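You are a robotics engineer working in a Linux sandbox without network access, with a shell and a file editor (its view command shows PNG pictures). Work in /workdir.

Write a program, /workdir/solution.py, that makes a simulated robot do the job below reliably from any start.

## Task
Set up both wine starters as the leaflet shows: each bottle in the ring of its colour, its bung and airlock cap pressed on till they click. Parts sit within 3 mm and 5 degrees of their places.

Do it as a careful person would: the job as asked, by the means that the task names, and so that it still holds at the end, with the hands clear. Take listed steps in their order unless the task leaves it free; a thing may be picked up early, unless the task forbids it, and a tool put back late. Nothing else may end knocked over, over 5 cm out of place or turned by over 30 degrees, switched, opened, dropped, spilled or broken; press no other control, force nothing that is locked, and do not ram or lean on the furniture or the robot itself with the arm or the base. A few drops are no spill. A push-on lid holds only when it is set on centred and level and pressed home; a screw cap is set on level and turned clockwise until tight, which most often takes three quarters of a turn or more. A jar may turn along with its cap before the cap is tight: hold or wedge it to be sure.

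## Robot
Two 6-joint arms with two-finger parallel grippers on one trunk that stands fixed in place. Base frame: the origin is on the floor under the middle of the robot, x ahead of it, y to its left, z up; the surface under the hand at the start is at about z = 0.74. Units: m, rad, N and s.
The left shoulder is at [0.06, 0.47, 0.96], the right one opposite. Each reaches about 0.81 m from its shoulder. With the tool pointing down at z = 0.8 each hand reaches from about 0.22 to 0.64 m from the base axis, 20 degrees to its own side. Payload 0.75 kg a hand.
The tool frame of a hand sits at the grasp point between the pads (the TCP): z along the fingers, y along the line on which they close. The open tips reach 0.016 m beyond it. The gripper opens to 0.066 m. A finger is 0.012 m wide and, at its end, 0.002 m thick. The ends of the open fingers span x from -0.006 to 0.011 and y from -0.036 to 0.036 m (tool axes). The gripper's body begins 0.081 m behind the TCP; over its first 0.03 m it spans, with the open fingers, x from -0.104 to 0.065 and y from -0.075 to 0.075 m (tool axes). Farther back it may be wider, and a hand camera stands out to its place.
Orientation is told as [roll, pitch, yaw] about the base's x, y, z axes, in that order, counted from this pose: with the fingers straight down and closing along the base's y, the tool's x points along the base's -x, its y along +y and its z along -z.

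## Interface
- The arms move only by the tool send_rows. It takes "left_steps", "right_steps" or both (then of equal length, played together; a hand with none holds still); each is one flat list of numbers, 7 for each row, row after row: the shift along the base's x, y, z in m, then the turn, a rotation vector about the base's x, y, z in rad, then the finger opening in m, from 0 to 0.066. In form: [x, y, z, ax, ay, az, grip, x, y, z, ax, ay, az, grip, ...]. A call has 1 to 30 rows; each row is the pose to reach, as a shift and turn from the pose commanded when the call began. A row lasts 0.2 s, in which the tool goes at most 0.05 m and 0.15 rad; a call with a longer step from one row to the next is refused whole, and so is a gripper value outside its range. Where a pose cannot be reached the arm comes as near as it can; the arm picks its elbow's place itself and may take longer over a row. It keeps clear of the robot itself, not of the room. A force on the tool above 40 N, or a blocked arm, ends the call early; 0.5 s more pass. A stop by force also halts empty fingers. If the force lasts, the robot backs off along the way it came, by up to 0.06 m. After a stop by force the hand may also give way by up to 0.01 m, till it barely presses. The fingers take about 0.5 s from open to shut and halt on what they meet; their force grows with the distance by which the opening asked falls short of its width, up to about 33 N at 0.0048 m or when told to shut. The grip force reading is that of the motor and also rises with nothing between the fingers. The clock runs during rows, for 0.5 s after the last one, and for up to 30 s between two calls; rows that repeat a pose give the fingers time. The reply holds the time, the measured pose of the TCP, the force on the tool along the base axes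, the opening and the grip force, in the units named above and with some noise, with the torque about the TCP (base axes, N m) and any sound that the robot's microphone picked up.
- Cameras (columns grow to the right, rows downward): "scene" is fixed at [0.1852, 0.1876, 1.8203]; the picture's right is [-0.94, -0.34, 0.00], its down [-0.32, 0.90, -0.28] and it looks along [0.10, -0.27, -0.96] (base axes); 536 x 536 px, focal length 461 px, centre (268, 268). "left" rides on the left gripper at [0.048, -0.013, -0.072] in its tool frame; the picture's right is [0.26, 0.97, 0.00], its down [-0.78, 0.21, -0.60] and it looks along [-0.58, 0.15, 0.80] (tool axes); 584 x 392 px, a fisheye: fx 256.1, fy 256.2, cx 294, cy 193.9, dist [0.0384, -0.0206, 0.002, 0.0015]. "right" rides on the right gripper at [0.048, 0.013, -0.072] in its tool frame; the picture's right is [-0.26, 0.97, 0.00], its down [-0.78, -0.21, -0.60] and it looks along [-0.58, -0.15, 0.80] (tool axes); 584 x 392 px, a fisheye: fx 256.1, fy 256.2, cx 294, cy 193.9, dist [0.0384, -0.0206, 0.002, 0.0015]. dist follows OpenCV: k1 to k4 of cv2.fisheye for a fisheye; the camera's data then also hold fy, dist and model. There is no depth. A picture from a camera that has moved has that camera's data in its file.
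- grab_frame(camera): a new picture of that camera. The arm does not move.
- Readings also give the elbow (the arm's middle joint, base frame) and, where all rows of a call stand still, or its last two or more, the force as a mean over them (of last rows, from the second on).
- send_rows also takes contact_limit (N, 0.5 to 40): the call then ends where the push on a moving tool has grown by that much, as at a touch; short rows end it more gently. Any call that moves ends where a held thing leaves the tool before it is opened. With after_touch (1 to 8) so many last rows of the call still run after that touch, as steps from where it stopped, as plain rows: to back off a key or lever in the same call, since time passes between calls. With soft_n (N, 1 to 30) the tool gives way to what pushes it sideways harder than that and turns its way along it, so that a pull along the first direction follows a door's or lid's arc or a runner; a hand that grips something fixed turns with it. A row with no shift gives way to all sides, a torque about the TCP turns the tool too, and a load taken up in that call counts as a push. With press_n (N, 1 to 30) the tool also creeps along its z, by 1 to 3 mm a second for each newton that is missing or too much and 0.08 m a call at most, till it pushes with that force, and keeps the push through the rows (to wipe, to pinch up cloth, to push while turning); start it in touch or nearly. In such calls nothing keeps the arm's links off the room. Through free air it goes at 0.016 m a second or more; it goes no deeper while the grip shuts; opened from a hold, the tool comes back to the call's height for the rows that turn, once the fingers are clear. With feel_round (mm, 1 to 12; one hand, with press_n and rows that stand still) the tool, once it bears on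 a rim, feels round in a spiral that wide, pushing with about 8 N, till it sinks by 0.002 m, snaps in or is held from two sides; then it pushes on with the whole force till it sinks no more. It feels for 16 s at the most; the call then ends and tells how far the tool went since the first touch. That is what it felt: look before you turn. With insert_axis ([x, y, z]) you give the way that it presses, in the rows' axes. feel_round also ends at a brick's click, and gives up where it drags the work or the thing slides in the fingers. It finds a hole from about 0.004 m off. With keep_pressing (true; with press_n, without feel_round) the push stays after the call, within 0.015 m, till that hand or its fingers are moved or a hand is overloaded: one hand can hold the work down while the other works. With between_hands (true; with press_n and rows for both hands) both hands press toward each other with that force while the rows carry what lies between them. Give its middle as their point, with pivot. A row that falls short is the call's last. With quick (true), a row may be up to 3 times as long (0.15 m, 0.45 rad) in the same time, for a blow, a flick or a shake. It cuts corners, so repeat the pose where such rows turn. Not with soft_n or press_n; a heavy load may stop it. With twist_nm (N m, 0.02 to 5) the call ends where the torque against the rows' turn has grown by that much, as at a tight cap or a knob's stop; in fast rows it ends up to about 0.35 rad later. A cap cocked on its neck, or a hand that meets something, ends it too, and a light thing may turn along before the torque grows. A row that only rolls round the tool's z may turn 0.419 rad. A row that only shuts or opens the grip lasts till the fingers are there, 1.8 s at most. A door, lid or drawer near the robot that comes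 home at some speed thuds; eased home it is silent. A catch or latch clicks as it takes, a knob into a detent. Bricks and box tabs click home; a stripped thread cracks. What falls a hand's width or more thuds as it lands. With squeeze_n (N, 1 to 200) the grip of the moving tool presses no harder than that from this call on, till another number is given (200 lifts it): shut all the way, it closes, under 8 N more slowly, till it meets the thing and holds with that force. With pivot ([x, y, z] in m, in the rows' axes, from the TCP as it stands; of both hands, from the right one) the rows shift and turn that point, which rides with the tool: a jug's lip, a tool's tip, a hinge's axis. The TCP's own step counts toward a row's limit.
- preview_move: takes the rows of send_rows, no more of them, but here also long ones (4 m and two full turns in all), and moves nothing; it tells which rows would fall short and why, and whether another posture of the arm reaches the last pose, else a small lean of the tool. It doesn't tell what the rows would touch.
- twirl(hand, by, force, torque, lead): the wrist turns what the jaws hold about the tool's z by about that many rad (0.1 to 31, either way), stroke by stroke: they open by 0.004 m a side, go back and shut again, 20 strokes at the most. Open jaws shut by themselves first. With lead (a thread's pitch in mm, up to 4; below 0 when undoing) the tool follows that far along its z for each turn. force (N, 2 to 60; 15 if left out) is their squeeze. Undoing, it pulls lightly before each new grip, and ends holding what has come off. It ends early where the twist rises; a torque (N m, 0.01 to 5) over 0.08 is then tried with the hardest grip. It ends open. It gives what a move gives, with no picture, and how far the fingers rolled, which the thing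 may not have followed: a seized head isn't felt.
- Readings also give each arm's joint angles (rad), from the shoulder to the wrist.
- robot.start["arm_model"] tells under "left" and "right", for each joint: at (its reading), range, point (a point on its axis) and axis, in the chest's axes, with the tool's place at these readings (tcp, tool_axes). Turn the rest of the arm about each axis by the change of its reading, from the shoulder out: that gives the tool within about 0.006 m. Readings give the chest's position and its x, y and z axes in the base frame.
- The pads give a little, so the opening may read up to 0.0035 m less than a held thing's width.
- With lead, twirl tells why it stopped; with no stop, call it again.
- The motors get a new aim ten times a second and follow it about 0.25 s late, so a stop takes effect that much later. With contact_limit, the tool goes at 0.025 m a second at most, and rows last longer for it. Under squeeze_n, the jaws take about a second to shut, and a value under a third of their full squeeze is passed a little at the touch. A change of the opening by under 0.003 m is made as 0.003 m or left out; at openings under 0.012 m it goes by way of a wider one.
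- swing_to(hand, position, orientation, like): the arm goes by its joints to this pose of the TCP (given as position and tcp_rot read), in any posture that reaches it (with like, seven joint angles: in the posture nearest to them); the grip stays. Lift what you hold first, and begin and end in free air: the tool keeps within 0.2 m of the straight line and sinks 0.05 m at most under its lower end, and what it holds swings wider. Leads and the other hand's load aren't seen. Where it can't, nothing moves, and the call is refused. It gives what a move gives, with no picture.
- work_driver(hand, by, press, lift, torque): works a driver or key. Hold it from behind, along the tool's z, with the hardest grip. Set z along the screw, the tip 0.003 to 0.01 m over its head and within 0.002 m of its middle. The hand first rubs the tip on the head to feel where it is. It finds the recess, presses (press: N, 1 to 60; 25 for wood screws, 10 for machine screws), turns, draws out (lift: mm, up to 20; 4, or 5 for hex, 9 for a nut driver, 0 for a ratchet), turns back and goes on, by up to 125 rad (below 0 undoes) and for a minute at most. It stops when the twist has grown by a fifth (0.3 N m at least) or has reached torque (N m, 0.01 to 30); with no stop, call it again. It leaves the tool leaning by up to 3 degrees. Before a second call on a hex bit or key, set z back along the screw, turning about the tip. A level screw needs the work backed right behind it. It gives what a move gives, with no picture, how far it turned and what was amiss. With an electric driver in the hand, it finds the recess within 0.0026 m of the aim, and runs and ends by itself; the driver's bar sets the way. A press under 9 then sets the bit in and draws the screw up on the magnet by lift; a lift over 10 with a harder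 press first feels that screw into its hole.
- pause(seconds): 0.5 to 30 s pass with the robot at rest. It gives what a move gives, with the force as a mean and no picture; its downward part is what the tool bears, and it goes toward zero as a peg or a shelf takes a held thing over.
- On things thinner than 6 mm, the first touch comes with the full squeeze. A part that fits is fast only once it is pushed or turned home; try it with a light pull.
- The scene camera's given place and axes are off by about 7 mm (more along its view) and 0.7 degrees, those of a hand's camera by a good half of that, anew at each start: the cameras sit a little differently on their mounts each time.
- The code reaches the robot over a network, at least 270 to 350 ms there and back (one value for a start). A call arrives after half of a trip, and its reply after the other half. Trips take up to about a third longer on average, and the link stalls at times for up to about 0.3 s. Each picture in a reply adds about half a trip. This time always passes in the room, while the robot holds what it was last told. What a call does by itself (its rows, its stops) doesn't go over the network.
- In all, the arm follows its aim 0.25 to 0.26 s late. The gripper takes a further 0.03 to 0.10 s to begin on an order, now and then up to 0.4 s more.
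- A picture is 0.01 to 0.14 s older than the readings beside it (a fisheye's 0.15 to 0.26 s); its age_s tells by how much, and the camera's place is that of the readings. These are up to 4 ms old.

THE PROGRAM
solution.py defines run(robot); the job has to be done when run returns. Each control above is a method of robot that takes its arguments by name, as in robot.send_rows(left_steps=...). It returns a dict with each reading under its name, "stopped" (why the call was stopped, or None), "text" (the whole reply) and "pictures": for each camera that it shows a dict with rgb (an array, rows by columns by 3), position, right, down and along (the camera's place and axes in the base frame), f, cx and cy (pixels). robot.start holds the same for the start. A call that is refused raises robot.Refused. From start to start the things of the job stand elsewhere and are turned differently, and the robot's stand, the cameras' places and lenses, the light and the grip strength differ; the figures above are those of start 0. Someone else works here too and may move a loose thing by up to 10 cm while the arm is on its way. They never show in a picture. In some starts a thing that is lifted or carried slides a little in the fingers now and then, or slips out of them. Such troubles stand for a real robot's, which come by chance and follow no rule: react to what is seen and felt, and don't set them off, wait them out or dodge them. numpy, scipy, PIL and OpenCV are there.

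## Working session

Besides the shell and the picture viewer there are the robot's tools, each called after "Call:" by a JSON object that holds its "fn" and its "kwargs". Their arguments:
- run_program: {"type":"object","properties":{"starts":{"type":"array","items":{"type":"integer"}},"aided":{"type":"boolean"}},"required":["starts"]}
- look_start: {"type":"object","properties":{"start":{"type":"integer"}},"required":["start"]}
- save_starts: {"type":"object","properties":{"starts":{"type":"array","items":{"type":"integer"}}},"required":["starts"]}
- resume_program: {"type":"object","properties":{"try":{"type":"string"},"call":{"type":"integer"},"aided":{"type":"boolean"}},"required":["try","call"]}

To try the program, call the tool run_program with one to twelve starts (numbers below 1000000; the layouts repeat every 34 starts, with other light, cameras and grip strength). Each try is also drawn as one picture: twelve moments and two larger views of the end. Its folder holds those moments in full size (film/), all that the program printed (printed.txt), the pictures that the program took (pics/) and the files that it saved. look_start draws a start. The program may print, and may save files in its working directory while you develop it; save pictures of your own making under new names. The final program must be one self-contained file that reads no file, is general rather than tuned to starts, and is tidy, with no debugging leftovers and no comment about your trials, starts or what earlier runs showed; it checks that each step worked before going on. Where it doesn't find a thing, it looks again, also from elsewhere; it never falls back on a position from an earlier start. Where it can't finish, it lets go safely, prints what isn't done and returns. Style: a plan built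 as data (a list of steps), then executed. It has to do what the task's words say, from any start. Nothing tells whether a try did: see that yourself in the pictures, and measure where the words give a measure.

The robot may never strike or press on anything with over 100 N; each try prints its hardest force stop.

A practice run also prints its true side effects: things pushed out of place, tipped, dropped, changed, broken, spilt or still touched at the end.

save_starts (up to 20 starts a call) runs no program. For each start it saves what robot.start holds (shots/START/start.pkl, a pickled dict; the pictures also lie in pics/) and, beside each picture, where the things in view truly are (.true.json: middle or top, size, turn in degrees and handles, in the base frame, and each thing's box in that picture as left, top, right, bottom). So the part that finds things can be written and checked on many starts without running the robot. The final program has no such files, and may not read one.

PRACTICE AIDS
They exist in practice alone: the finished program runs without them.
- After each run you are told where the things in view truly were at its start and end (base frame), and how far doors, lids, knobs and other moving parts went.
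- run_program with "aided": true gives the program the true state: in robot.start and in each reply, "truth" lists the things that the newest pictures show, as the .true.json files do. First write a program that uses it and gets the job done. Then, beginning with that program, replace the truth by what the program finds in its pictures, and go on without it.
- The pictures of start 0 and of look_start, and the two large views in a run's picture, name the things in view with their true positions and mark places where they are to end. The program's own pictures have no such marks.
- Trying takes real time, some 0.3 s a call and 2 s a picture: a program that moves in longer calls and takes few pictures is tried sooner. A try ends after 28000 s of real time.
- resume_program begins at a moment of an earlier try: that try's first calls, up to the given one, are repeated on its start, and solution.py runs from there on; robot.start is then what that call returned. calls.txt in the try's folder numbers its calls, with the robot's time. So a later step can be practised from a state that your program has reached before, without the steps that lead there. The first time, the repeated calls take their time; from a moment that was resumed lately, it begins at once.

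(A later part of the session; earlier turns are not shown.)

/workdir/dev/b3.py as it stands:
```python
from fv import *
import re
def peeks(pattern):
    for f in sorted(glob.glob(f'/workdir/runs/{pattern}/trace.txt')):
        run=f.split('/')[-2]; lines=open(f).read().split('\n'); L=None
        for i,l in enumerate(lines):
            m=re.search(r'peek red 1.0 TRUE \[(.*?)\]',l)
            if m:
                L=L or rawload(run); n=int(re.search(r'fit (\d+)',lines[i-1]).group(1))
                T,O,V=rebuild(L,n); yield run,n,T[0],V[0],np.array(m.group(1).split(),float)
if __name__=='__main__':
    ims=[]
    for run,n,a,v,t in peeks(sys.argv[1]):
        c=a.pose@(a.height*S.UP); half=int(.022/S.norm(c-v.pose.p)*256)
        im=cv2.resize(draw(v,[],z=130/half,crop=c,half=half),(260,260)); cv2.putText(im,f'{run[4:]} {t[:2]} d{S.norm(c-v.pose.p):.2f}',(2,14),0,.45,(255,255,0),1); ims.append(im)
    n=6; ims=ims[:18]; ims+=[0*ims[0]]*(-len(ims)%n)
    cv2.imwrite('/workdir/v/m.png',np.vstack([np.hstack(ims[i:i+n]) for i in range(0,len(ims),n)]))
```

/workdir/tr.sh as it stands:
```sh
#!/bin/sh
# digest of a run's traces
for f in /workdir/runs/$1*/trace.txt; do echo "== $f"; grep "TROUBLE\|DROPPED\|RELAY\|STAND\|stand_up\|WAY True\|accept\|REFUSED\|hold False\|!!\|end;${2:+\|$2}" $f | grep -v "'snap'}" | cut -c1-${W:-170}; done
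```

Call:
{"fn": "run_program", "kwargs": {"starts": [43,45,46,49,51,54,55,56], "aided": true}}

```text
start 43: the program ran to its end; ended at 1192 s after 626 calls; force stops 0; side effects: none; picture: runs/033_start43/film.png
truly, at the start (base frame, m): bottle board middle [0.494, -0.023, 0.756], turned -177.0 degrees; plum starter bottle middle [0.415, 0.187, 0.819], turned -122.0 degrees; airlock middle [0.271, -0.055, 0.779], turned 158.0 degrees; airlock bell middle [0.443, -0.386, 0.755], turned 53.0 degrees; apple starter bottle middle [0.348, 0.31, 0.819], turned 149.0 degrees; airlock middle [0.347, -0.309, 0.779], turned 75.0 degrees; airlock bell middle [0.493, -0.153, 0.755], turned -21.0 degrees; bored bung middle [0.281, 0.029, 0.754], turned 86.0 degrees; airlock cap middle [0.312, -0.411, 0.746], turned 88.0 degrees; bored bung middle [0.55, 0.101, 0.754], turned 38.0 degrees; airlock cap middle [0.338, -0.172, 0.746], turned -72.0 degrees; drilled block middle [0.485, -0.275, 0.754], turned -90.0 degrees; starters leaflet middle [0.769, 0.024, 0.873], turned -89.0 degrees
truly, at the end (base frame, m): bottle board middle [0.494, -0.023, 0.756], turned -177.0 degrees; plum starter bottle middle [0.565, -0.025, 0.833], turned 156.0 degrees; airlock middle [0.565, -0.025, 0.94], turned 79.0 degrees; airlock bell middle [0.425, -0.033, 0.951], turned -28.0 degrees; apple starter bottle middle [0.424, -0.031, 0.833], turned 159.0 degrees; airlock middle [0.425, -0.031, 0.94], turned -3.0 degrees; airlock bell middle [0.567, -0.024, 0.951], turned -92.0 degrees; bored bung middle [0.424, -0.031, 0.911], turned 176.0 degrees; airlock cap middle [0.425, -0.032, 0.977], turned -142.0 degrees; bored bung middle [0.565, -0.025, 0.91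], turned 17.0 degrees; airlock cap middle [0.565, -0.025, 0.976], turned 39.0 degrees
Both wine starters are set up.

start 45: the program ran to its end; ended at 1166 s after 635 calls; force stops 0; side effects: none; picture: runs/033_start45/film.png
truly, at the start (base frame, m): bottle board middle [0.446, -0.056, 0.756], turned -178.0 degrees; plum starter bottle middle [0.574, 0.321, 0.819], turned -97.0 degrees; airlock middle [0.552, -0.173, 0.779], turned 125.0 degrees; airlock bell middle [0.271, -0.04, 0.755], turned -27.0 degrees; apple starter bottle middle [0.528, 0.214, 0.819], turned 11.0 degrees; airlock middle [0.506, -0.414, 0.779], turned -128.0 degrees; airlock bell middle [0.305, -0.162, 0.755], turned -145.0 degrees; bored bung middle [0.359, 0.201, 0.754], turned 11.0 degrees; airlock cap middle [0.367, -0.364, 0.746], turned -149.0 degrees; bored bung middle [0.337, 0.078, 0.754], turned -44.0 degrees; airlock cap middle [0.298, -0.447, 0.746], turned 42.0 degrees; drilled block middle [0.485, -0.275, 0.754], turned -90.0 degrees; starters leaflet middle [0.73, -0.029, 0.873], turned -88.0 degrees
truly, at the end (base frame, m): bottle board middle [0.446, -0.056, 0.756], turned -178.0 degrees; plum starter bottle middle [0.516, -0.059, 0.833], turned -57.0 degrees; airlock middle [0.516, -0.059, 0.94], turned 117.0 degrees; airlock bell middle [0.377, -0.063, 0.951], turned 13.0 degrees; apple starter bottle middle [0.376, -0.063, 0.833], turned -18.0 degrees; airlock middle [0.376, -0.063, 0.94], turned -40.0 degrees; airlock bell middle [0.516, -0.059, 0.951], turned 145.0 degrees; bored bung middle [0.516, -0.059, 0.91], turned 92.0 degrees; airlock cap middle [0.516, -0.059, 0.976], turned 121.0 degrees; bored bung middle [0.376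, -0.063, 0.91], turned 54.0 degrees; airlock cap middle [0.376, -0.063, 0.976], turned -3.0 degrees
Both wine starters are set up.

start 46: the program ran to its end; ended at 966 s after 532 calls; force stops 0; side effects: starter lock1 is still touched; picture: runs/033_start46/film.png
truly, at the start (base frame, m): bottle board middle [0.536, 0.022, 0.756], turned 12.0 degrees; plum starter bottle middle [0.604, 0.387, 0.819], turned 145.0 degrees; airlock middle [0.733, -0.32, 0.779], turned 3.0 degrees; airlock bell middle [0.455, -0.102, 0.755], turned -23.0 degrees; apple starter bottle middle [0.603, 0.226, 0.819], turned -144.0 degrees; airlock middle [0.477, -0.239, 0.779], turned -111.0 degrees; airlock bell middle [0.323, 0.039, 0.755], turned 95.0 degrees; bored bung middle [0.349, 0.223, 0.754], turned -21.0 degrees; airlock cap middle [0.525, -0.14, 0.746], turned 47.0 degrees; bored bung middle [0.43, 0.228, 0.754], turned -19.0 degrees; airlock cap middle [0.402, -0.311, 0.746], turned -143.0 degrees; drilled block middle [0.585, -0.275, 0.754], turned -90.0 degrees
truly, at the end (base frame, m): bottle board middle [0.536, 0.02, 0.756], turned 12.0 degrees; plum starter bottle middle [0.466, 0.008, 0.833], turned 105.0 degrees; airlock middle [0.466, 0.008, 0.94], turned 40.0 degrees; airlock bell middle [0.455, -0.102, 0.755], turned -23.0 degrees; apple starter bottle middle [0.602, 0.04, 0.833], turned -34.0 degrees; airlock middle [0.601, 0.042, 0.992], turned -1.0 degrees; airlock bell middle [0.323, 0.039, 0.755], turned 95.0 degrees; bored bung middle [0.466, 0.008, 0.911], turned 91.0 degrees; airlock cap middle [0.525, -0.14, 0.746], turned 47.0 degrees; bored bung middle [0.602, 0.04, 0.911], turned -136.0 degrees; airlock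 cap middle [0.402, -0.311, 0.746], turned -143.0 degrees; starters leaflet middle [0.831, 0.042, 0.873], turned -82.0 degrees; drilled block middle [0.585, -0.275, 0.754], turned -90.0 degrees
Trouble with the apple bottle at the yellow ring: the left arm was stopped in row 12 (left hand): the held thing left the tool; the commanded pose is now the measured one
Trouble with the airlock at the yellow ring: the airlock cannot be seated as it is held
Trouble with the airlock at the yellow ring: there is no place for the airlock
Trouble with the airlock at the yellow ring: there is no place for the airlock
Trouble with the airlock at the yellow ring: there is no place for the airlock
Trouble with the airlock at the yellow ring: there is no place for the airlock
Trouble with the airlock at the yellow ring: there is no place for the airlock
Trouble in clearing the hands: there is no place for the airlock
Trouble in clearing the hands: there is no place for the airlock
Trouble in clearing the hands: there is no place for the airlock
Not done: airlock at the yellow ring; bell at the purple ring; bell at the yellow ring; cap at the purple ring; cap at the yellow ring

start 49: the program ran to its end; ended at 1224 s after 654 calls; force stops 0; side effects: none; picture: runs/033_start49/film.png
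truly, at the start (base frame, m): bottle board middle [0.541, -0.031, 0.756], turned 133.0 degrees; plum starter bottle middle [0.489, 0.373, 0.819], turned -167.0 degrees; airlock middle [0.297, -0.48, 0.779], turned -164.0 degrees; airlock bell middle [0.421, -0.438, 0.755], turned -170.0 degrees; apple starter bottle middle [0.437, 0.26, 0.819], turned -111.0 degrees; airlock middle [0.675, -0.273, 0.779], turned -179.0 degrees; airlock bell middle [0.397, -0.377, 0.755], turned 71.0 degrees; bored bung middle [0.354, 0.017, 0.754], turned 164.0 degrees; airlock cap middle [0.285, -0.408, 0.746], turned -140.0 degrees; bored bung middle [0.354, 0.167, 0.754], turned 31.0 degrees; airlock cap middle [0.369, -0.23, 0.746], turned -139.0 degrees; drilled block middle [0.535, -0.325, 0.754], turned -90.0 degrees
truly, at the end (base frame, m): bottle board middle [0.541, -0.031, 0.756], turned 133.0 degrees; plum starter bottle middle [0.587, -0.086, 0.833], turned 139.0 degrees; airlock middle [0.587, -0.086, 0.94], turned 126.0 degrees; airlock bell middle [0.588, -0.085, 0.951], turned 101.0 degrees; apple starter bottle middle [0.49, 0.016, 0.833], turned -119.0 degrees; airlock middle [0.49, 0.016, 0.94], turned -128.0 degrees; airlock bell middle [0.491, 0.014, 0.951], turned -151.0 degrees; bored bung middle [0.587, -0.086, 0.911], turned -175.0 degrees; airlock cap middle [0.491, 0.015, 0.976], turned 160.0 degrees; bored bung middle [0.49, 0.016, 0.911], turned 137.0 degrees; airlock cap middle [0.587, -0.085, 0.976], turned -29.0 degrees
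Both wine starters are set up.

start 51: the program ran to its end; ended at 1195 s after 657 calls; force stops 0; side effects: none; picture: runs/033_start51/film.png
truly, at the start (base frame, m): bottle board middle [0.486, -0.063, 0.756], turned 1.0 degrees; plum starter bottle middle [0.269, 0.218, 0.819], turned 150.0 degrees; airlock middle [0.627, -0.198, 0.779], turned -81.0 degrees; airlock bell middle [0.444, 0.047, 0.755], turned -168.0 degrees; apple starter bottle middle [0.508, 0.129, 0.819], turned -20.0 degrees; airlock middle [0.566, -0.351, 0.779], turned -66.0 degrees; airlock bell middle [0.245, -0.279, 0.755], turned 104.0 degrees; bored bung middle [0.395, 0.419, 0.754], turned 121.0 degrees; airlock cap middle [0.277, -0.097, 0.746], turned 153.0 degrees; bored bung middle [0.557, 0.249, 0.754], turned 127.0 degrees; airlock cap middle [0.343, -0.307, 0.746], turned 167.0 degrees; drilled block middle [0.485, -0.275, 0.754], turned -90.0 degrees; starters leaflet middle [0.775, 0.079, 0.873], turned -92.0 degrees
truly, at the end (base frame, m): bottle board middle [0.486, -0.063, 0.756], turned 2.0 degrees; plum starter bottle middle [0.415, -0.06, 0.833], turned 110.0 degrees; airlock middle [0.555, -0.057, 0.94], turned -40.0 degrees; airlock bell middle [0.553, -0.056, 0.951], turned -129.0 degrees; apple starter bottle middle [0.555, -0.058, 0.833], turned -108.0 degrees; airlock middle [0.416, -0.06, 0.94], turned -5.0 degrees; airlock bell middle [0.417, -0.062, 0.951], turned 4.0 degrees; bored bung middle [0.555, -0.058, 0.91], turned -169.0 degrees; airlock cap middle [0.555, -0.057, 0.976], turned 83.0 degrees; bored bung middle [0.415, -0.06, 0.911], turned 16.0 degrees; airlock cap middle [0.416, -0.06, 0.976], turned 66.0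 degrees
Both wine starters are set up.

start 54: the program ran to its end; ended at 1163 s after 626 calls; force stops 0; side effects: none; picture: runs/033_start54/film.png
truly, at the start (base frame, m): bottle board middle [0.409, 0.056, 0.756], turned -78.0 degrees; plum starter bottle middle [0.244, 0.093, 0.819], turned -96.0 degrees; airlock middle [0.595, -0.308, 0.779], turned 101.0 degrees; airlock bell middle [0.319, -0.168, 0.755], turned -48.0 degrees; apple starter bottle middle [0.341, 0.29, 0.819], turned 147.0 degrees; airlock middle [0.265, -0.19, 0.779], turned 104.0 degrees; airlock bell middle [0.689, -0.168, 0.755], turned 177.0 degrees; bored bung middle [0.563, 0.241, 0.754], turned -16.0 degrees; airlock cap middle [0.428, -0.392, 0.746], turned -141.0 degrees; bored bung middle [0.254, -0.07, 0.754], turned 78.0 degrees; airlock cap middle [0.246, -0.385, 0.746], turned 175.0 degrees; drilled block middle [0.485, -0.275, 0.754], turned -90.0 degrees; starters leaflet middle [0.725, 0.089, 0.873], turned -90.0 degrees
truly, at the end (base frame, m): bottle board middle [0.409, 0.056, 0.756], turned -78.0 degrees; plum starter bottle middle [0.4, 0.126, 0.833], turned -76.0 degrees; airlock middle [0.428, -0.013, 0.94], turned 161.0 degrees; airlock bell middle [0.401, 0.125, 0.951], turned -28.0 degrees; apple starter bottle middle [0.427, -0.013, 0.833], turned 138.0 degrees; airlock middle [0.4, 0.125, 0.94], turned 12.0 degrees; airlock bell middle [0.428, -0.01, 0.951], turned -124.0 degrees; bored bung middle [0.4, 0.125, 0.911], turned -16.0 degrees; airlock cap middle [0.4, 0.124, 0.977], turned 149.0 degrees; bored bung middle [0.427, -0.013, 0.911], turned 127.0 degrees; airlock cap middle [0.428, -0.013, 0.976], turned 86.0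 degrees
Both wine starters are set up.

start 55: the program ran to its end; ended at 1270 s after 686 calls; force stops 0; side effects: none; picture: runs/033_start55/film.png
truly, at the start (base frame, m): bottle board middle [0.544, -0.062, 0.756], turned -13.0 degrees; plum starter bottle middle [0.312, 0.236, 0.819], turned 29.0 degrees; airlock middle [0.303, -0.438, 0.779], turned -150.0 degrees; airlock bell middle [0.289, -0.022, 0.755], turned 52.0 degrees; apple starter bottle middle [0.579, 0.12, 0.819], turned 37.0 degrees; airlock middle [0.624, -0.217, 0.779], turned -102.0 degrees; airlock bell middle [0.392, -0.203, 0.755], turned -22.0 degrees; bored bung middle [0.35, -0.037, 0.754], turned -144.0 degrees; airlock cap middle [0.297, -0.342, 0.746], turned -50.0 degrees; bored bung middle [0.489, 0.292, 0.754], turned 114.0 degrees; airlock cap middle [0.415, -0.433, 0.746], turned 151.0 degrees; drilled block middle [0.535, -0.325, 0.754], turned -90.0 degrees
truly, at the end (base frame, m): bottle board middle [0.544, -0.063, 0.756], turned -13.0 degrees; plum starter bottle middle [0.478, -0.043, 0.833], turned 67.0 degrees; airlock middle [0.614, -0.073, 0.94], turned -20.0 degrees; apple starter bottle middle [0.614, -0.073, 0.833], turned -67.0 degrees; airlock middle [0.478, -0.042, 0.94], turned -83.0 degrees; airlock bell middle [0.616, -0.071, 0.951], turned 83.0 degrees; bored bung middle [0.614, -0.073, 0.911], turned -68.0 degrees; airlock cap middle [0.478, -0.042, 0.976], turned 59.0 degrees; bored bung middle [0.478, -0.043, 0.911], turned -171.0 degrees; airlock cap middle [0.615, -0.072, 0.976], turned -69.0 degrees
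Both wine starters are set up.

start 56: the program ran to its end; ended at 1229 s after 680 calls; force stops 0; side effects: none; picture: runs/033_start56/film.png
truly, at the start (base frame, m): bottle board middle [0.386, -0.017, 0.756], turned 142.0 degrees; plum starter bottle middle [0.454, 0.43, 0.819], turned 74.0 degrees; airlock middle [0.251, -0.197, 0.779], turned 67.0 degrees; airlock bell middle [0.403, -0.319, 0.755], turned 89.0 degrees; apple starter bottle middle [0.5, 0.176, 0.819], turned 18.0 degrees; airlock middle [0.387, -0.268, 0.779], turned 170.0 degrees; airlock bell middle [0.571, -0.188, 0.755], turned 8.0 degrees; bored bung middle [0.253, 0.326, 0.754], turned 161.0 degrees; airlock cap middle [0.63, -0.214, 0.746], turned 39.0 degrees; bored bung middle [0.276, 0.199, 0.754], turned -129.0 degrees; airlock cap middle [0.389, -0.196, 0.746], turned -146.0 degrees; drilled block middle [0.485, -0.275, 0.754], turned -90.0 degrees
truly, at the end (base frame, m): bottle board middle [0.386, -0.018, 0.756], turned 142.0 degrees; plum starter bottle middle [0.438, -0.065, 0.833], turned -4.0 degrees; airlock middle [0.327, 0.022, 0.94], turned -19.0 degrees; airlock bell middle [0.438, -0.066, 0.952], turned 177.0 degrees; apple starter bottle middle [0.327, 0.022, 0.833], turned -13.0 degrees; airlock middle [0.438, -0.065, 0.94], turned 94.0 degrees; airlock bell middle [0.326, 0.021, 0.951], turned 68.0 degrees; bored bung middle [0.327, 0.022, 0.911], turned -129.0 degrees; airlock cap middle [0.438, -0.065, 0.976], turned 39.0 degrees; bored bung middle [0.438, -0.065, 0.911], turned -17.0 degrees; airlock cap middle [0.327, 0.021, 0.976], turned 104.0 degrees
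Trouble with the bell at the purple ring: the bell is not where it was
Both wine starters are set up.
```

```bash
cd /workdir && ./tr.sh 033 | grep -v accept; cd dev; python3 b5.py '033*' | tail -24; python3 b7.py '033*'
```

```text
== /workdir/runs/033_start43/trace.txt
[482 920s] TROUBLE in measure : the bell and the airlock do not show as they should
[626 1192s] end; cpu 36
== /workdir/runs/033_start45/trace.txt
[635 1166s] end; cpu 46
== /workdir/runs/033_start46/trace.txt
[127 231s]    !! {'stopped': 'stopped in row 12 (left hand): the held thing left the tool; the commanded pose is now the measured one', 'stopped in row 12 (left hand)': '
[128 232s] TROUBLE in seat : the left arm was stopped in row 12 (left hand): the held thing left the tool; the commanded pose is now the measured one
[130 233s]   hold False pad-on-part h138.9 r4.3 tilt2.9 gap0.0 
[184 333s]   move cost 0.8 STAND
[191 351s]   stand_up
[514 943s] TROUBLE in enter : the airlock does not go into the bung
[515 945s] TROUBLE in seat : the airlock cannot be seated as it is held
[518 952s] TROUBLE in put_away : there is no place for the airlock
[520 954s] TROUBLE in put_away : there is no place for the airlock
[522 956s] TROUBLE in put_away : there is no place for the airlock
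[524 958s] TROUBLE in put_away : there is no place for the airlock
[526 960s] TROUBLE in put_away : there is no place for the airlock
[528 962s] TROUBLE in put_away : there is no place for the airlock
[530 964s] TROUBLE in put_away : there is no place for the airlock
[532 966s] TROUBLE in put_away : there is no place for the airlock
[532 966s] end; cpu 37
== /workdir/runs/033_start49/trace.txt
[54 94s]   move cost 0.0 RELAY to [290.  70. 740.] z1.0
[654 1224s] end; cpu 73
== /workdir/runs/033_start51/trace.txt
[657 1195s] end; cpu 37
== /workdir/runs/033_start54/trace.txt
[626 1163s] end; cpu 53
== /workdir/runs/033_start55/trace.txt
[109 201s]   move cost 0.5 RELAY to [320.  70. 740.] z1.0
[531 969s] TROUBLE in measure : the bell and the airlock do not show as they should
[686 1270s] end; cpu 56
== /workdir/runs/033_start56/trace.txt
[395 720s] TROUBLE in find_again : the bell is not where it was
[680 1229s] end; cpu 40
033 43 r [34.8 -0.8 -0.2 -0.  -0.4 -0.8  0.6 -0.8  0.6 -0.1  0.8  2.   1.   6. ]
033 45 r [35.2 -0.9  0.3 -0.3  0.3  0.  -0.  -0.7  0.8  0.2  0.2  1.   0.   4. ]
033 45 l [34.8 -1.   0.   0.3 -0.5  0.   0.   1.4  0.3  0.3  0.6  1.   0.   9. ]
033 49 r [44.1 -1.2 -0.2  0.1 -0.8  0.  -0.   0.  -0.   0.8  0.   2.   1.   5. ]
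033 51 r [34.5 -0.7 -0.3 -1.3  0.2 -1.4  1.4 -0.7  2.1  0.1  1.8  3.   1.   8. ]
033 54 l [34.7 -1.2 -0.3 -0.5  0.8  0.   0.   0.   0.  -0.   0.4  3.   2.   6. ]
033 55 r [32.8 -0.6 -0.2 -0.7 -0.3  0.  -0.  -0.7  0.8  0.1  0.9  2.   0.   6. ]
033 55 r [55.5 -0.4 -0.3  2.7 -0.1  2.8  0.2  2.8  0.2  1.6 -0.5  1.   1.   8. ]
033 56 r [33.8 -1.5  0.  -0.2  0.6 -1.3  0.4 -0.5  0.9 -0.9  0.1  1.   0.   7. ]
033 56 r [32.5 -1.  -0.1 -0.2  0.5 -0.8  0.5  0.  -0.  -0.3 -0.8  1.   1.   4. ]
pitch est(2) measerr(2) pre(2) post(2) peek(2) tilts steps
[37.28 -0.92 -0.12 -0.01  0.03 -0.16  0.32  0.09  0.57  0.19  0.37  1.7   0.7   6.3 ]
[6.8  0.29 0.18 1.   0.49 1.14 0.43 1.1  0.61 0.63 0.69 0.78 0.64 1.62]
pre-est [0.76 0.44] [1.   0.51]
post-pre [0.25 0.25] [0.64 0.4 ]
peek-est [1.11 0.49] [0.49 0.74]
peek-pre [0.35 0.05] [0.67 0.62]
033 43 [2. 1.] [2. 1.] d0.0  80(0,1) 76(0,0) 74(0,0) 71(1,0) 70(1,0) 70(1,0) 70(0,0) 70(0,0) 69(0,0)
033 43 [ 0. -1.] [ 1. -2.] d1.4  81(1,1) 81(1,1) 81(0,1) 79(0,1) 76(1,1) 73(0,1) *70(1,1) 71(1,1) 71(1,1) 71(1,1) 71(1,1) 69(1,1)
033 45 [ 0. -1.] [0. 0.] d1.0  82(1,1) 81(1,1) 81(1,1) 77(0,1) 75(0,1) 73(0,1) 71(1,1) 71(1,1) 71(1,1) 70(1,1) 70(1,1) 70(1,1) 69(0,0)
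033 45 [ 1. -1.] [ 0. -1.] d1.0  82(0,1) 81(0,1) 81(0,1) 81(0,1) 79(1,1) 76(1,1) 74(1,1) *71(0,1) 71(0,1) 70(0,0) 70(1,1) *70(1,1) *70(0,1) *6
033 49 [0. 0.] [1. 0.] d1.0  81(1,1) 79(2,1) 79(1,1) 74(1,1) *71(1,1) 71(1,1) 70(0,1) 70(0,0) 70(0,0) 69(0,0)
033 49 [ 1. -1.] [ 1. -1.] d0.0  81(3,2) 81(1,2) 81(1,2) 78(1,2) 74(1,2) 70(1,1) 70(1,1) 70(1,1) 70(1,1) 70(1,1) 70(2,1) 71(1,1) 70(1,1) 70(1,
033 51 [ 1. -2.] [ 1. -2.] d0.0  81(1,1) 81(2,1) 81(2,1) 81(1,1) 79(0,1) 76(0,1) 74(0,1) 71(1,1) 71(1,1) 70(0,1) 70(0,1) 70(1,1) 70(1,1) 69(0,
033 51 [-1.  2.] [-1.  1.] d1.0  82(1,1) 82(1,1) 81(2,1) 81(1,0) 78(1,1) *71(0,1) 70(0,1) 70(1,1) *70(1,1) *70(1,1) *70(0,0) 69(0,0)
033 54 [0. 0.] [1. 0.] d1.0  82(0,2) 78(1,2) 79(0,2) 79(1,2) 76(1,2) 75(1,2) 72(1,2) 71(1,2) 70(1,2) 70(1,2) 70(1,2) 71(1,2) 70(1,2)
033 54 [1. 2.] [0. 3.] d1.4  82(1,1) 80(2,1) 76(2,1) 73(1,1) 70(1,1) 70(1,1) 71(1,1) 71(1,1) 70(1,1) 70(1,1) 70(1,1) 69(1,1)
033 55 [ 0. -1.] [ 1. -1.] d1.0  77(1,1) 76(1,0) 76(1,1) 76(1,1) 71(0,4) 71(0,4) 70(1,1) 70(0,1) 70(0,1) 70(0,1) 69(0,0)
033 55 [2. 2.] [2. 1.] d1.0  81(1,2) 76(1,2) 76(2,2) 76(2,2) 73(1,3) 70(1,3) 70(1,3) *70(1,3) 71(0,2) 70(0,3) 70(1,3) 69(1,2)
033 56 [ 0. -1.] [ 0. -1.] d0.0  80(1,1) 75(1,1) 73(1,1) 70(0,1) 70(0,1) 70(1,1) 70(1,1) 70(1,1) 69(1,1)
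033 56 [0. 0.] [0. 0.] d0.0  82(1,0) 78(1,0) 76(1,0) 71(1,1) 71(1,1) 71(1,0) 70(0,0) 70(0,0) 69(0,1)
```

```bash
cd /workdir && grep -n "" runs/033_start46/trace.txt | tail -90 | cut -c1-220
```

```text
336:[468 868s]   watch
337:[471 874s]     fit 68 airlock:1.5
338:[471 874s]   hold True pad-on-part h44.7 r5.9 tilt4.4 gap34.2 true [-6.4  7.7 -0.4] tilt 1
339:[471 874s]   enter
340:[471 874s]   before  [ 2.7  1.7 50.2] ang4.9
341:[474 876s]     fit 69 airlock:1.5/0.5 apple bottle:0.0/2.5 bung:1.4/1.8
342:[474 876s]   measure [-0.4  2.9 52.1] ang4.5 pad-on-part h44.6 r5.8 tilt4.1 gap34.2 seat tilt0.4 offset [ 1.8 -3.   6.3]
343:[474 876s]      airlock TRUE [ 1.  6. 74.] err [-0.3 -0.8  2.6]
344:[475 881s]   before  [-0.3  1.4 39.4] ang0.3
345:[478 882s]     fit 70 airlock:1.5/0.6 apple bottle:0.0/2.5 bung:1.2/1.7
346:[478 882s]   measure [-0.4  1.2 39.1] ang0.3 pad-on-part h44.7 r5.4 tilt0.1 gap34.2 seat tilt0.3 offset [ 1.7 -2.1  6.9]
347:[478 882s]      airlock TRUE [-1.  2. 62.] err [ 0.4 -0.9  1.6]
348:[479 885s]       step [-0.1 -0.4 35.5] ang0.6 load 0 fz 3 gap 34.2
349:[479 885s]   before  [-0.1 -0.4 35.5] ang0.6
350:[482 886s]     fit 71 airlock:1.5/0.7 apple bottle:0.0/2.5 bung:1.2/1.8
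351:[482 886s]   measure [ 0.6 -0.5 35.5] ang0.4 pad-on-part h44.7 r5.2 tilt0.5 gap34.2 seat tilt0.2 offset [ 1.9 -2.   6.2]
352:[482 886s]      airlock TRUE [ 0.  1. 58.] err [ 0.2 -1.4  2. ]
353:[483 889s]       step [ 0.7 -0.7 32.2] ang0.4 load 0 fz 1 gap 34.2
354:[484 890s]       step [ 0.2 -0.  32. ] ang0.4 load 0 fz 1 gap 34.2
355:[485 892s]       step [ 0.1  0.4 30.7] ang0.3 load 0 fz 3 gap 34.2
356:[486 894s]       step [ 0.1  0.5 30.7] ang0.3 load 0 fz 4 gap 34.2
357:[487 897s]       step [ 0.1  0.6 30.7] ang0.3 load 0 fz 5 gap 34.2
358:[488 899s]       step [ 1.   0.2 30.2] ang0.4 load 0 fz 4 gap 34.2
359:[489 901s]       step [ 0.4 -0.6 28.5] ang0.4 load 0 fz 6 gap 34.1
360:[490 904s]       step [ 1.  -0.6 28.3] ang0.5 load 0 fz 5 gap 34.1
361:[491 906s]       step [ 0.9  0.7 28.2] ang0.4 load 0 fz 7 gap 33.9
362:[493 909s]       step [ 0.2  0.4 35.9] ang0.4 load 0 fz -6 gap 33.9
363:[494 910s]       step [ 0.1  0.3 33.1] ang0.4 load 0 fz 2 gap 33.9
364:[494 910s]   before  [ 0.1  0.3 33.1] ang0.4
365:[497 911s]     fit 72 airlock:1.5/0.7 apple bottle:0.0/2.5 bung:1.0/1.8
366:[497 911s]   measure [-1.1  0.5 34.7] ang1.5 pad-on-part h42.3 r5.1 tilt1.5 gap33.9 seat tilt0.1 offset [ 1.2 -2.4  6.5]
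367:[497 911s]      airlock TRUE [ 0.  2. 57.] err [-0.2 -1.1  2.2]
368:[498 914s]       step [ 1.2 -0.2 34.7] ang1.0 load 0 fz 3 gap 33.9
369:[499 915s]       step [-0.5 -0.2 30.2] ang1.4 load 0 fz 3 gap 33.9
370:[500 916s]       step [ 0.1 -0.4 31.4] ang1.3 load 0 fz -5 gap 33.9
371:[501 919s]       step [-0.1  0.8 30.4] ang1.3 load 0 fz 1 gap 33.9
372:[502 921s]       step [-0.1  1.8 30.3] ang1.0 load 0 fz 4 gap 33.9
373:[503 923s]       step [-0.1  1.7 30.3] ang1.0 load 0 fz 5 gap 33.9
374:[504 925s]       step [-0.1  1.6 30.2] ang0.9 load 0 fz 5 gap 33.9
375:[505 927s]   before  [ 0.5  0.2 32.6] ang0.5
376:[508 929s]     fit 73 airlock:1.3/0.6 apple bottle:0.0/2.5 bung:1.0/1.8
377:[508 929s]   measure [-0.1 -0.3 33. ] ang0.2 pad-on-part h42.1 r4.5 tilt0.3 gap33.9 seat tilt0.3 offset [ 1.8 -2.3  7.7]
378:[508 929s]      airlock TRUE [ 1.  1. 56.] err [-0.8 -1.3  1.5]
379:[509 932s]       step [ 0.1  0.1 30.8] ang0.6 load 0 fz 0 gap 33.9
380:[510 934s]       step [-0.2  1.  30.4] ang0.8 load 0 fz 4 gap 33.9
381:[511 937s]       step [-0.2  0.7 29.6] ang0.4 load 0 fz 4 gap 33.9
382:[512 939s]       step [-0.1  0.7 29.6] ang0.4 load 0 fz 5 gap 33.9
383:[513 941s]       step [-0.3  0.9 29.5] ang0.5 load 0 fz 6 gap 33.8
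384:[514 943s] TROUBLE in enter : the airlock does not go into the bung
385:[514 943s]   retreat
386:[515 945s]   seat
387:[515 945s] TROUBLE in seat : the airlock cannot be seated as it is held
388:[515 945s] survey
389:[515 945s]   withdraw
390:[516 950s]   put_away
391:[518 952s]   hold True pad-on-part h41.9 r2.6 tilt4.0 gap33.6 true [-5.3 11.2  0.8] tilt 5
392:[518 952s] TROUBLE in put_away : there is no place for the airlock
393:[518 952s] survey
394:[518 952s]   withdraw
395:[518 952s]   put_away
396:[520 954s]   hold True pad-on-part h42.1 r2.0 tilt4.1 gap33.6 true [-4.9 11.6  1.2] tilt 5
397:[520 954s] TROUBLE in put_away : there is no place for the airlock
398:[520 954s] survey
399:[520 954s]   withdraw
400:[520 954s]   put_away
401:[522 956s]   hold True pad-on-part h42.2 r1.9 tilt4.1 gap33.6 true [-4.9 11.8  1. ] tilt 5
402:[522 956s] TROUBLE in put_away : there is no place for the airlock
403:[522 956s] survey
404:[522 956s]   withdraw
405:[522 956s]   put_away
406:[524 958s]   hold True pad-on-part h42.2 r2.0 tilt4.0 gap33.6 true [-5.1 11.5  1.4] tilt 5
407:[524 958s] TROUBLE in put_away : there is no place for the airlock
408:[524 958s] survey
409:[524 958s]   withdraw
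410:[524 958s]   put_away
411:[526 960s]   hold True pad-on-part h42.2 r2.0 tilt4.1 gap33.6 true [-4.9 11.5  1.7] tilt 5
412:[526 960s] TROUBLE in put_away : there is no place for the airlock
413:[526 960s]   withdraw
414:[526 960s]   put_away
415:[528 962s]   hold True pad-on-part h42.4 r1.6 tilt4.0 gap33.6 true [-4.7 12.   2.1] tilt 5
416:[528 962s] TROUBLE in put_away : there is no place for the airlock
417:[528 962s]   withdraw
418:[528 962s]   put_away
419:[530 964s]   hold True pad-on-part h42.0 r2.3 tilt3.8 gap33.6 true [-5.1 11.3  1. ] tilt 5
420:[530 964s] TROUBLE in put_away : there is no place for the airlock
421:[530 964s]   withdraw
422:[530 964s]   put_away
423:[532 966s]   hold True pad-on-part h42.3 r1.6 tilt3.9 gap33.6 true [-4.7 11.8  1.7] tilt 5
424:[532 966s] TROUBLE in put_away : there is no place for the airlock
425:[532 966s] end; cpu 37
```

```bash
cd /workdir && sed -n 296,340p runs/033_start46/trace.txt | cut -c1-220; cd dev; cat rp.py; echo ------; cat me.py; echo ------; cat fv.py; echo -----; cat fv2.py
```

```text
[422 771s]   before  [-0.2 -0.8 32.7] ang0.3
[425 772s]     fit 60 airlock:1.5/1.4 plum bottle:2.0/2.0 bung:1.1/1.9
[425 772s]   measure [-0.5 -1.2 31.7] ang0.2 pad-on-part h57.4 r2.1 tilt0.8 gap34.1 seat tilt0.6 offset [ 2.5 -2.5  8.9]
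[425 772s]      airlock TRUE [-1. -1. 55.] err [0.8 0.5 1.2]
[426 774s]       step [-0.2  0.8 32. ] ang0.2 load 0 fz 0 gap 34.1
[427 776s]       step [-0.3  0.1 30.3] ang0.1 load 0 fz 1 gap 34.1
[428 778s]       step [ 0.9 -0.7 28.8] ang0.1 load 0 fz 2 gap 34.1
[429 780s]       step [-1.8 -1.5 21.6] ang1.0 load 0 fz -1 gap 34.1
[429 780s]   finish
[429 780s]   press
[430 782s]       step [ 0.   0.3 20.1] ang0.6 load 0 fz -1 gap 33.9
[431 784s]       step [-0.2 -0.3 14.3] ang1.1 load 0 fz -0 gap 33.8
[432 787s]       step [ 0.9  0.7 13.1] ang0.8 load 0 fz 4 gap 33.8
[433 789s]       step [0.3 0.1 9. ] ang1.1 load 0 fz 1 gap 33.8
[434 791s]       step [ 0.1 -0.1  6.9] ang1.1 load 0 fz 3 gap 33.8
[435 794s]       step [1.  0.7 5.4] ang1.0 load 0 fz 5 gap 33.8
[436 796s]       step [ 1.2 -0.1  5.3] ang1.1 load 0 fz 1 gap 33.8
[437 798s]       step [ 0.6 -0.7  5. ] ang1.0 load -3 fz 2 gap 33.8
[438 800s]       step [ 0.1 -0.9  4.5] ang1.0 load -6 fz 4 gap 33.8
[440 802s]     fit 61 airlock:1.3
[440 802s]   hold True pad-on-part h54.9 r3.8 tilt0.7 gap33.8 true [-5.4  6.9 -1.5] tilt 1
[440 802s]   let_go
[446 810s]     fit 62 airlock:1.7/1.0 plum bottle:2.3/2.0 bung:1.1/1.8
[446 810s]   home? airlock [ 0.4 -0.1  1. ] tilt0.4
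[446 810s]   accept
[447 816s]   choose
[447 816s]   move cost 5.6 seats
[447 816s] PICK airlock right cost 0.6 pitch 65 [ 479.7 -245.6  739.1]
[451 828s]     fit 63 airlock:1.5
[451 828s]   found [ 477.1 -241.   741. ] tilt0.9
[454 832s]     fit 64 airlock:1.5
[454 832s]   found [ 476.7 -240.4  741.3] tilt0.6
[457 836s]     fit 65 airlock:1.6
[457 836s]   found [ 477.  -240.7  740.7] tilt1.1
[458 837s]       step miss [ 0.4  0.  -0.9]
[461 842s]     fit 66 airlock:1.7
[461 842s]   hold True pad-on-part h43.8 r0.6 tilt2.0 gap34.6 true [-0.9  2.3 -0.7] tilt 2
[464 846s]     fit 67 airlock:1.6
[464 846s]   hold True pad-on-part h44.4 r0.6 tilt1.2 gap34.2 true [-1.1  2.9 -0.6] tilt 0
[464 846s]   seat
[468 868s]   watch
[471 874s]     fit 68 airlock:1.5
[471 874s]   hold True pad-on-part h44.7 r5.9 tilt4.4 gap34.2 true [-6.4  7.7 -0.4] tilt 1
[471 874s]   enter
[471 874s]   before  [ 2.7  1.7 50.2] ang4.9
"""rp.py srcdir run: replay a recorded run and save the state before each measure"""
import sys,pickle,glob,numpy as np,cv2,types,copy
S=types.ModuleType('S'); sys.modules['S']=S
for f in sorted(glob.glob(f'/workdir/{sys.argv[1]}/*.py')): exec(compile(open(f).read(),f,'exec'),S.__dict__)
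class End(BaseException): pass
class Replay:
    class Refused(Exception): pass
    def __init__(s,L): s.L=L; s.i=0; s.start=L[0]['reply']
    def __getattr__(s,name):
        def call(**kw):
            s.i+=1
            if s.i>=len(s.L): raise End()
            e=s.L[s.i]
            if e['name']!=name: print('diverged',s.i,name,e['name']); raise End()
            if 'refused' in e: raise s.Refused(e['refused'])
            r=dict(e['reply'])
            if r.get('pictures'): r['pictures']={c:dict(p,rgb=cv2.imdecode(p['rgb'],1)) for c,p in r['pictures'].items()}
            return r
        return call
pl=lambda t:(t.name,t.pose.p.copy(),t.pose.R.copy())
for run in sys.argv[2:]:
    L=pickle.load(open(glob.glob(f'/workdir/runs/{run}/log.pkl')[0],'rb')); R=Replay(L); OUT=[]; S.TRIES=6
    m0=S.Seating.measure; look0=S.Robot.look; last=[None]
    def look(r,*a):
        V=look0(r,*a); last[0]=[(L[R.i-len(V)+1+k]['reply']['pictures'][v.arm.side],v.pose.p.copy(),v.pose.R.copy(),[(b.pose.p,b.pose.R,b.faces) for b in v.fingers],v.arm.balance) for k,v in enumerate(V)]; return V
    def measure(s,spread):
        d=dict(run=run,spread=spread,held=pl(s.arm.held),things=[pl(t) for t in s.world.things],column=[s.world.things.index(t) for t in s.column],seat=s.world.things.index(s.seat),offset=(s.offset.p,s.offset.R),key=id(s))
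        try: m0(s,spread)
        finally:
            t=s.arm.pose(); d.update(tool=(t.p,t.R),views=last[0],index=R.i,truth=[t for e in L[R.i-1:R.i+1] for t in e['reply'].get('truth') or []]); OUT.append(d); KEEP.append(s)
    KEEP=[]; S.Seating.measure=measure; S.Robot.look=look
    try: S.run(R)
    except End: pass
    S.Seating.measure=m0; S.Robot.look=look0
    pickle.dump(OUT,open(f'/workdir/dev/m_{run}.pkl','wb')); print(run,len(OUT),R.i,len(L),flush=True)
------
"""evaluate Seating.measure of the present src on recorded seatings"""
from lab import *
import itertools
class A: pass
TN = {'bung': 'bored bung', 'airlock': 'airlock', 'bell': 'airlock bell', 'cap': 'airlock cap', 'plum bottle': 'plum starter bottle', 'apple bottle': 'apple starter bottle'}
mk=lambda t:S.Thing(t[0],S.Pose(t[1],t[2]))
def view(rec):
    pic,p,R,fb,bal=rec; rgb=cv2.imdecode(pic['rgb'],1)
    v=S.View.__new__(S.View); v.arm=A(); v.arm.balance=bal; v.focal=np.array([pic['f'],pic['fy']]); v.centre=np.array([pic['cx'],pic['cy']]); v.lens=np.r_[pic['dist'][::-1],1]
    v.raw=rgb; v.rgb=cv2.GaussianBlur(np.asarray(rgb,np.float32)/255,(0,0),.7); v.pose=S.Pose(p,R); v.fingers=[S.Block(S.Pose(a,b),c) for a,b,c in fb]; v.index=0; return v
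def true(th,T):
    if 'ring' in th.name:
        c=[t.middle for t in true_things([t for t in T if t['name']=='bottle board']) if t.name==th.name]
    else: c=[np.array(t['centre']) for t in T if t['name']==TN[th.name]]
    c=[x for x in c if S.norm(x-th.middle)<.035]
    return min(c,key=lambda x:S.norm(x-th.middle)) if c else None
def seatings(pat='*'):
    for f in sorted(glob.glob(f'/workdir/dev/m_{pat}.pkl')):
        for k,g in itertools.groupby(pickle.load(open(f,'rb')),key=lambda d:d['key']): yield list(g)
def chain(G,n=3,kick=None):
    d=G[0]; s=S.Seating.__new__(S.Seating); T=list(map(mk,d['things'])); s.world=A(); s.world.things=T; s.column=[T[i] for i in d['column']]; s.seat=T[d['seat']]; s.offset=S.Pose(*d['offset'])
    s.arm=A(); s.arm.held=mk(d['held']); s.name=s.arm.held.name; s.robot=A(); s.robot.other=lambda a:None; s.doubt=np.eye(3)*25e-6; out=[]
    if kick is not None:
        for t in s.column: t.pose=t.pose.shifted(kick)
    for d in G[:n]:
        V=[view(r) for r in d['views']]; s.robot.look=lambda *a:V; s.arm.pose=lambda d=d:S.Pose(*d['tool']); s.arm.carried=S.Thing(s.name,s.arm.pose()@s.arm.held.pose)
        try: s.measure(d['spread']); ok=True
        except S.Miss: ok=False
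        part=S.Thing(s.name,s.arm.pose()@s.arm.held.pose); a,b=true(part,d['truth']),true(s.seat,d['truth'])
        err=((part.middle-s.seat.middle)-(a-b))*1e3 if a is not None and b is not None else np.full(3,np.nan)
        out.append((err,ok,S.showing(s.seat,V[:1],T+[part]),V,part,s))
        if not ok: break
    return out
if __name__=='__main__':
    import collections; R=collections.defaultdict(list); rnd=np.random.default_rng(0); K=float(sys.argv[3]) if len(sys.argv)>3 else 0
    for G in seatings(sys.argv[1]):
        name=G[0]['held'][0].split()[-1]
        if sys.argv[2]!='all' and name not in sys.argv[2]: continue
        pitch=round(np.degrees(np.arccos(-G[0]['held'][2][2,2]))); o=chain(G,kick=S.unit(rnd.normal(size=3))*K*1e-3)
        e=[np.hypot(*x[0][:2]) for x in o]; R[name].append(e[-1])
        if e[-1]>2.2 or not o[-1][1] or (name=='airlock' and pitch>50): print(G[0]['run'],G[0]['index'],name,pitch,np.round(e,1),'own',np.round([x[2] for x in o],1),'' if o[-1][1] else 'POOR')
    for n,e in R.items(): print(n,len(e),np.nanmedian(e).round(2),np.nanmean(e).round(2),np.nanmax(e).round(1))
------
"""fv.py run fit-numbers... : overlays of recorded fits"""
from lab import *
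class A: pass
def rebuild(L,i):
    F=L[0]['fits'][i]; mk=lambda t:S.Thing(t[0],S.Pose(t[1],t[2])); T=list(map(mk,F['things'])); O=list(map(mk,F['others'])); V=[]
    for idx,p,R,fb,bal in F['views']:
        e=L[idx]; pic=e['reply']['pictures'][e['kw']['camera']]
        if pic['rgb'].ndim<3: pic['rgb']=cv2.imdecode(pic['rgb'],1)
        v=S.View.__new__(S.View); v.arm=A(); v.arm.balance=bal; v.focal=np.array([pic['f'],pic['fy']]); v.centre=np.array([pic['cx'],pic['cy']]); v.lens=np.r_[pic['dist'][::-1],1]
        v.raw=pic['rgb']; v.rgb=cv2.GaussianBlur(np.asarray(pic['rgb'],np.float32)/255,(0,0),.7); v.pose=S.Pose(p,R); v.fingers=[S.Block(S.Pose(a,b),c) for a,b,c in fb]; v.truth=e['reply'].get('truth'); v.index=idx; V.append(v)
    return T,O,V
def rawload(run): return pickle.load(open(glob.glob(f'/workdir/runs/{run}*/log.pkl')[0],'rb'))
def tile(v,T,O,size=400,plain=False,zoom=1.):
    pts=np.vstack([t.pose@t.surface for t in T]); px=v.project(pts); ok=v.covers(px); 
    if ok.sum()>3: px=px[ok]
    c=(px.max(0)+px.min(0))/2; half=int(max((px.max(0)-px.min(0)).max()/2/zoom+12,25)); z=size/(2*half)
    ray=v.rays(c[None])[0]
    im=draw(v,[] if plain else T,O+T,z=z,crop=v.pose.p+.1*ray,half=half); im=cv2.resize(im,(size,size))
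    if v.pose.R[2,1]>0: im=np.ascontiguousarray(im[::-1,::-1])
    return im
if __name__=='__main__':
    L=rawload(sys.argv[1]); ims=[]
    for a in sys.argv[2:]:
        plain='p' in a; top='t' in a; i=int(a.strip('pt')); T,O,V=rebuild(L,i)
        for v in V:
            im=tile(v,T,O,plain=plain) if not top else None
            if top:
                im=tile(v,T[:1],O+T[1:],plain=plain,zoom=.6) if plain else None
                if im is None:
                    pts=T[0].pose.p; half=int(np.clip(0.045/S.norm(pts-v.pose.p)*256,25,150)); im=cv2.resize(draw(v,T,O+T,z=200/half,crop=pts,half=half),(400,400))
                    if v.pose.R[2,1]>0: im=np.ascontiguousarray(im[::-1,::-1])
            cv2.putText(im,f'{a} #{v.index}',(4,16),0,.55,(255,255,0),1); ims.append(im)
    n=4 if len(ims)>6 else min(3,len(ims)); ims+=[0*ims[0]]*(-len(ims)%n)
    cv2.imwrite('/workdir/v/m.png',np.vstack([np.hstack(ims[i:i+n]) for i in range(0,len(ims),n)]))
-----
"""fv2.py run:fit[p] ... : tiles centred on the first thing, half-size in mm by env H"""
from fv import *
import os
H=float(os.environ.get('H',50))*1e-3; ims=[]; cache={}
for a in sys.argv[1:]:
    run,f=a.split(':')
    if run not in cache: cache={run:rawload(run)}
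    L=cache[run]; T,O,V=rebuild(L,int(f.strip('p')))
    for v in V:
        c=T[0].middle; half=int(np.clip(H/S.norm(c-v.pose.p)*256,20,190))
        im=cv2.resize(draw(v,[] if 'p' in f else T,[t for t in O+T if not(T[0].name=='bell' and t.name=='airlock')],z=200/half,crop=c,half=half),(400,400))
        if v.pose.R[2,1]>0: im=np.ascontiguousarray(im[::-1,::-1])
        cv2.putText(im,f'{a} #{v.index}',(4,16),0,.5,(255,255,0),1); ims.append(im)
n=4 if len(ims)>3 else len(ims); ims+=[0*ims[0]]*(-len(ims)%n)
cv2.imwrite('/workdir/v/m.png',np.vstack([np.hstack(ims[i:i+n]) for i in range(0,len(ims),n)]))
```

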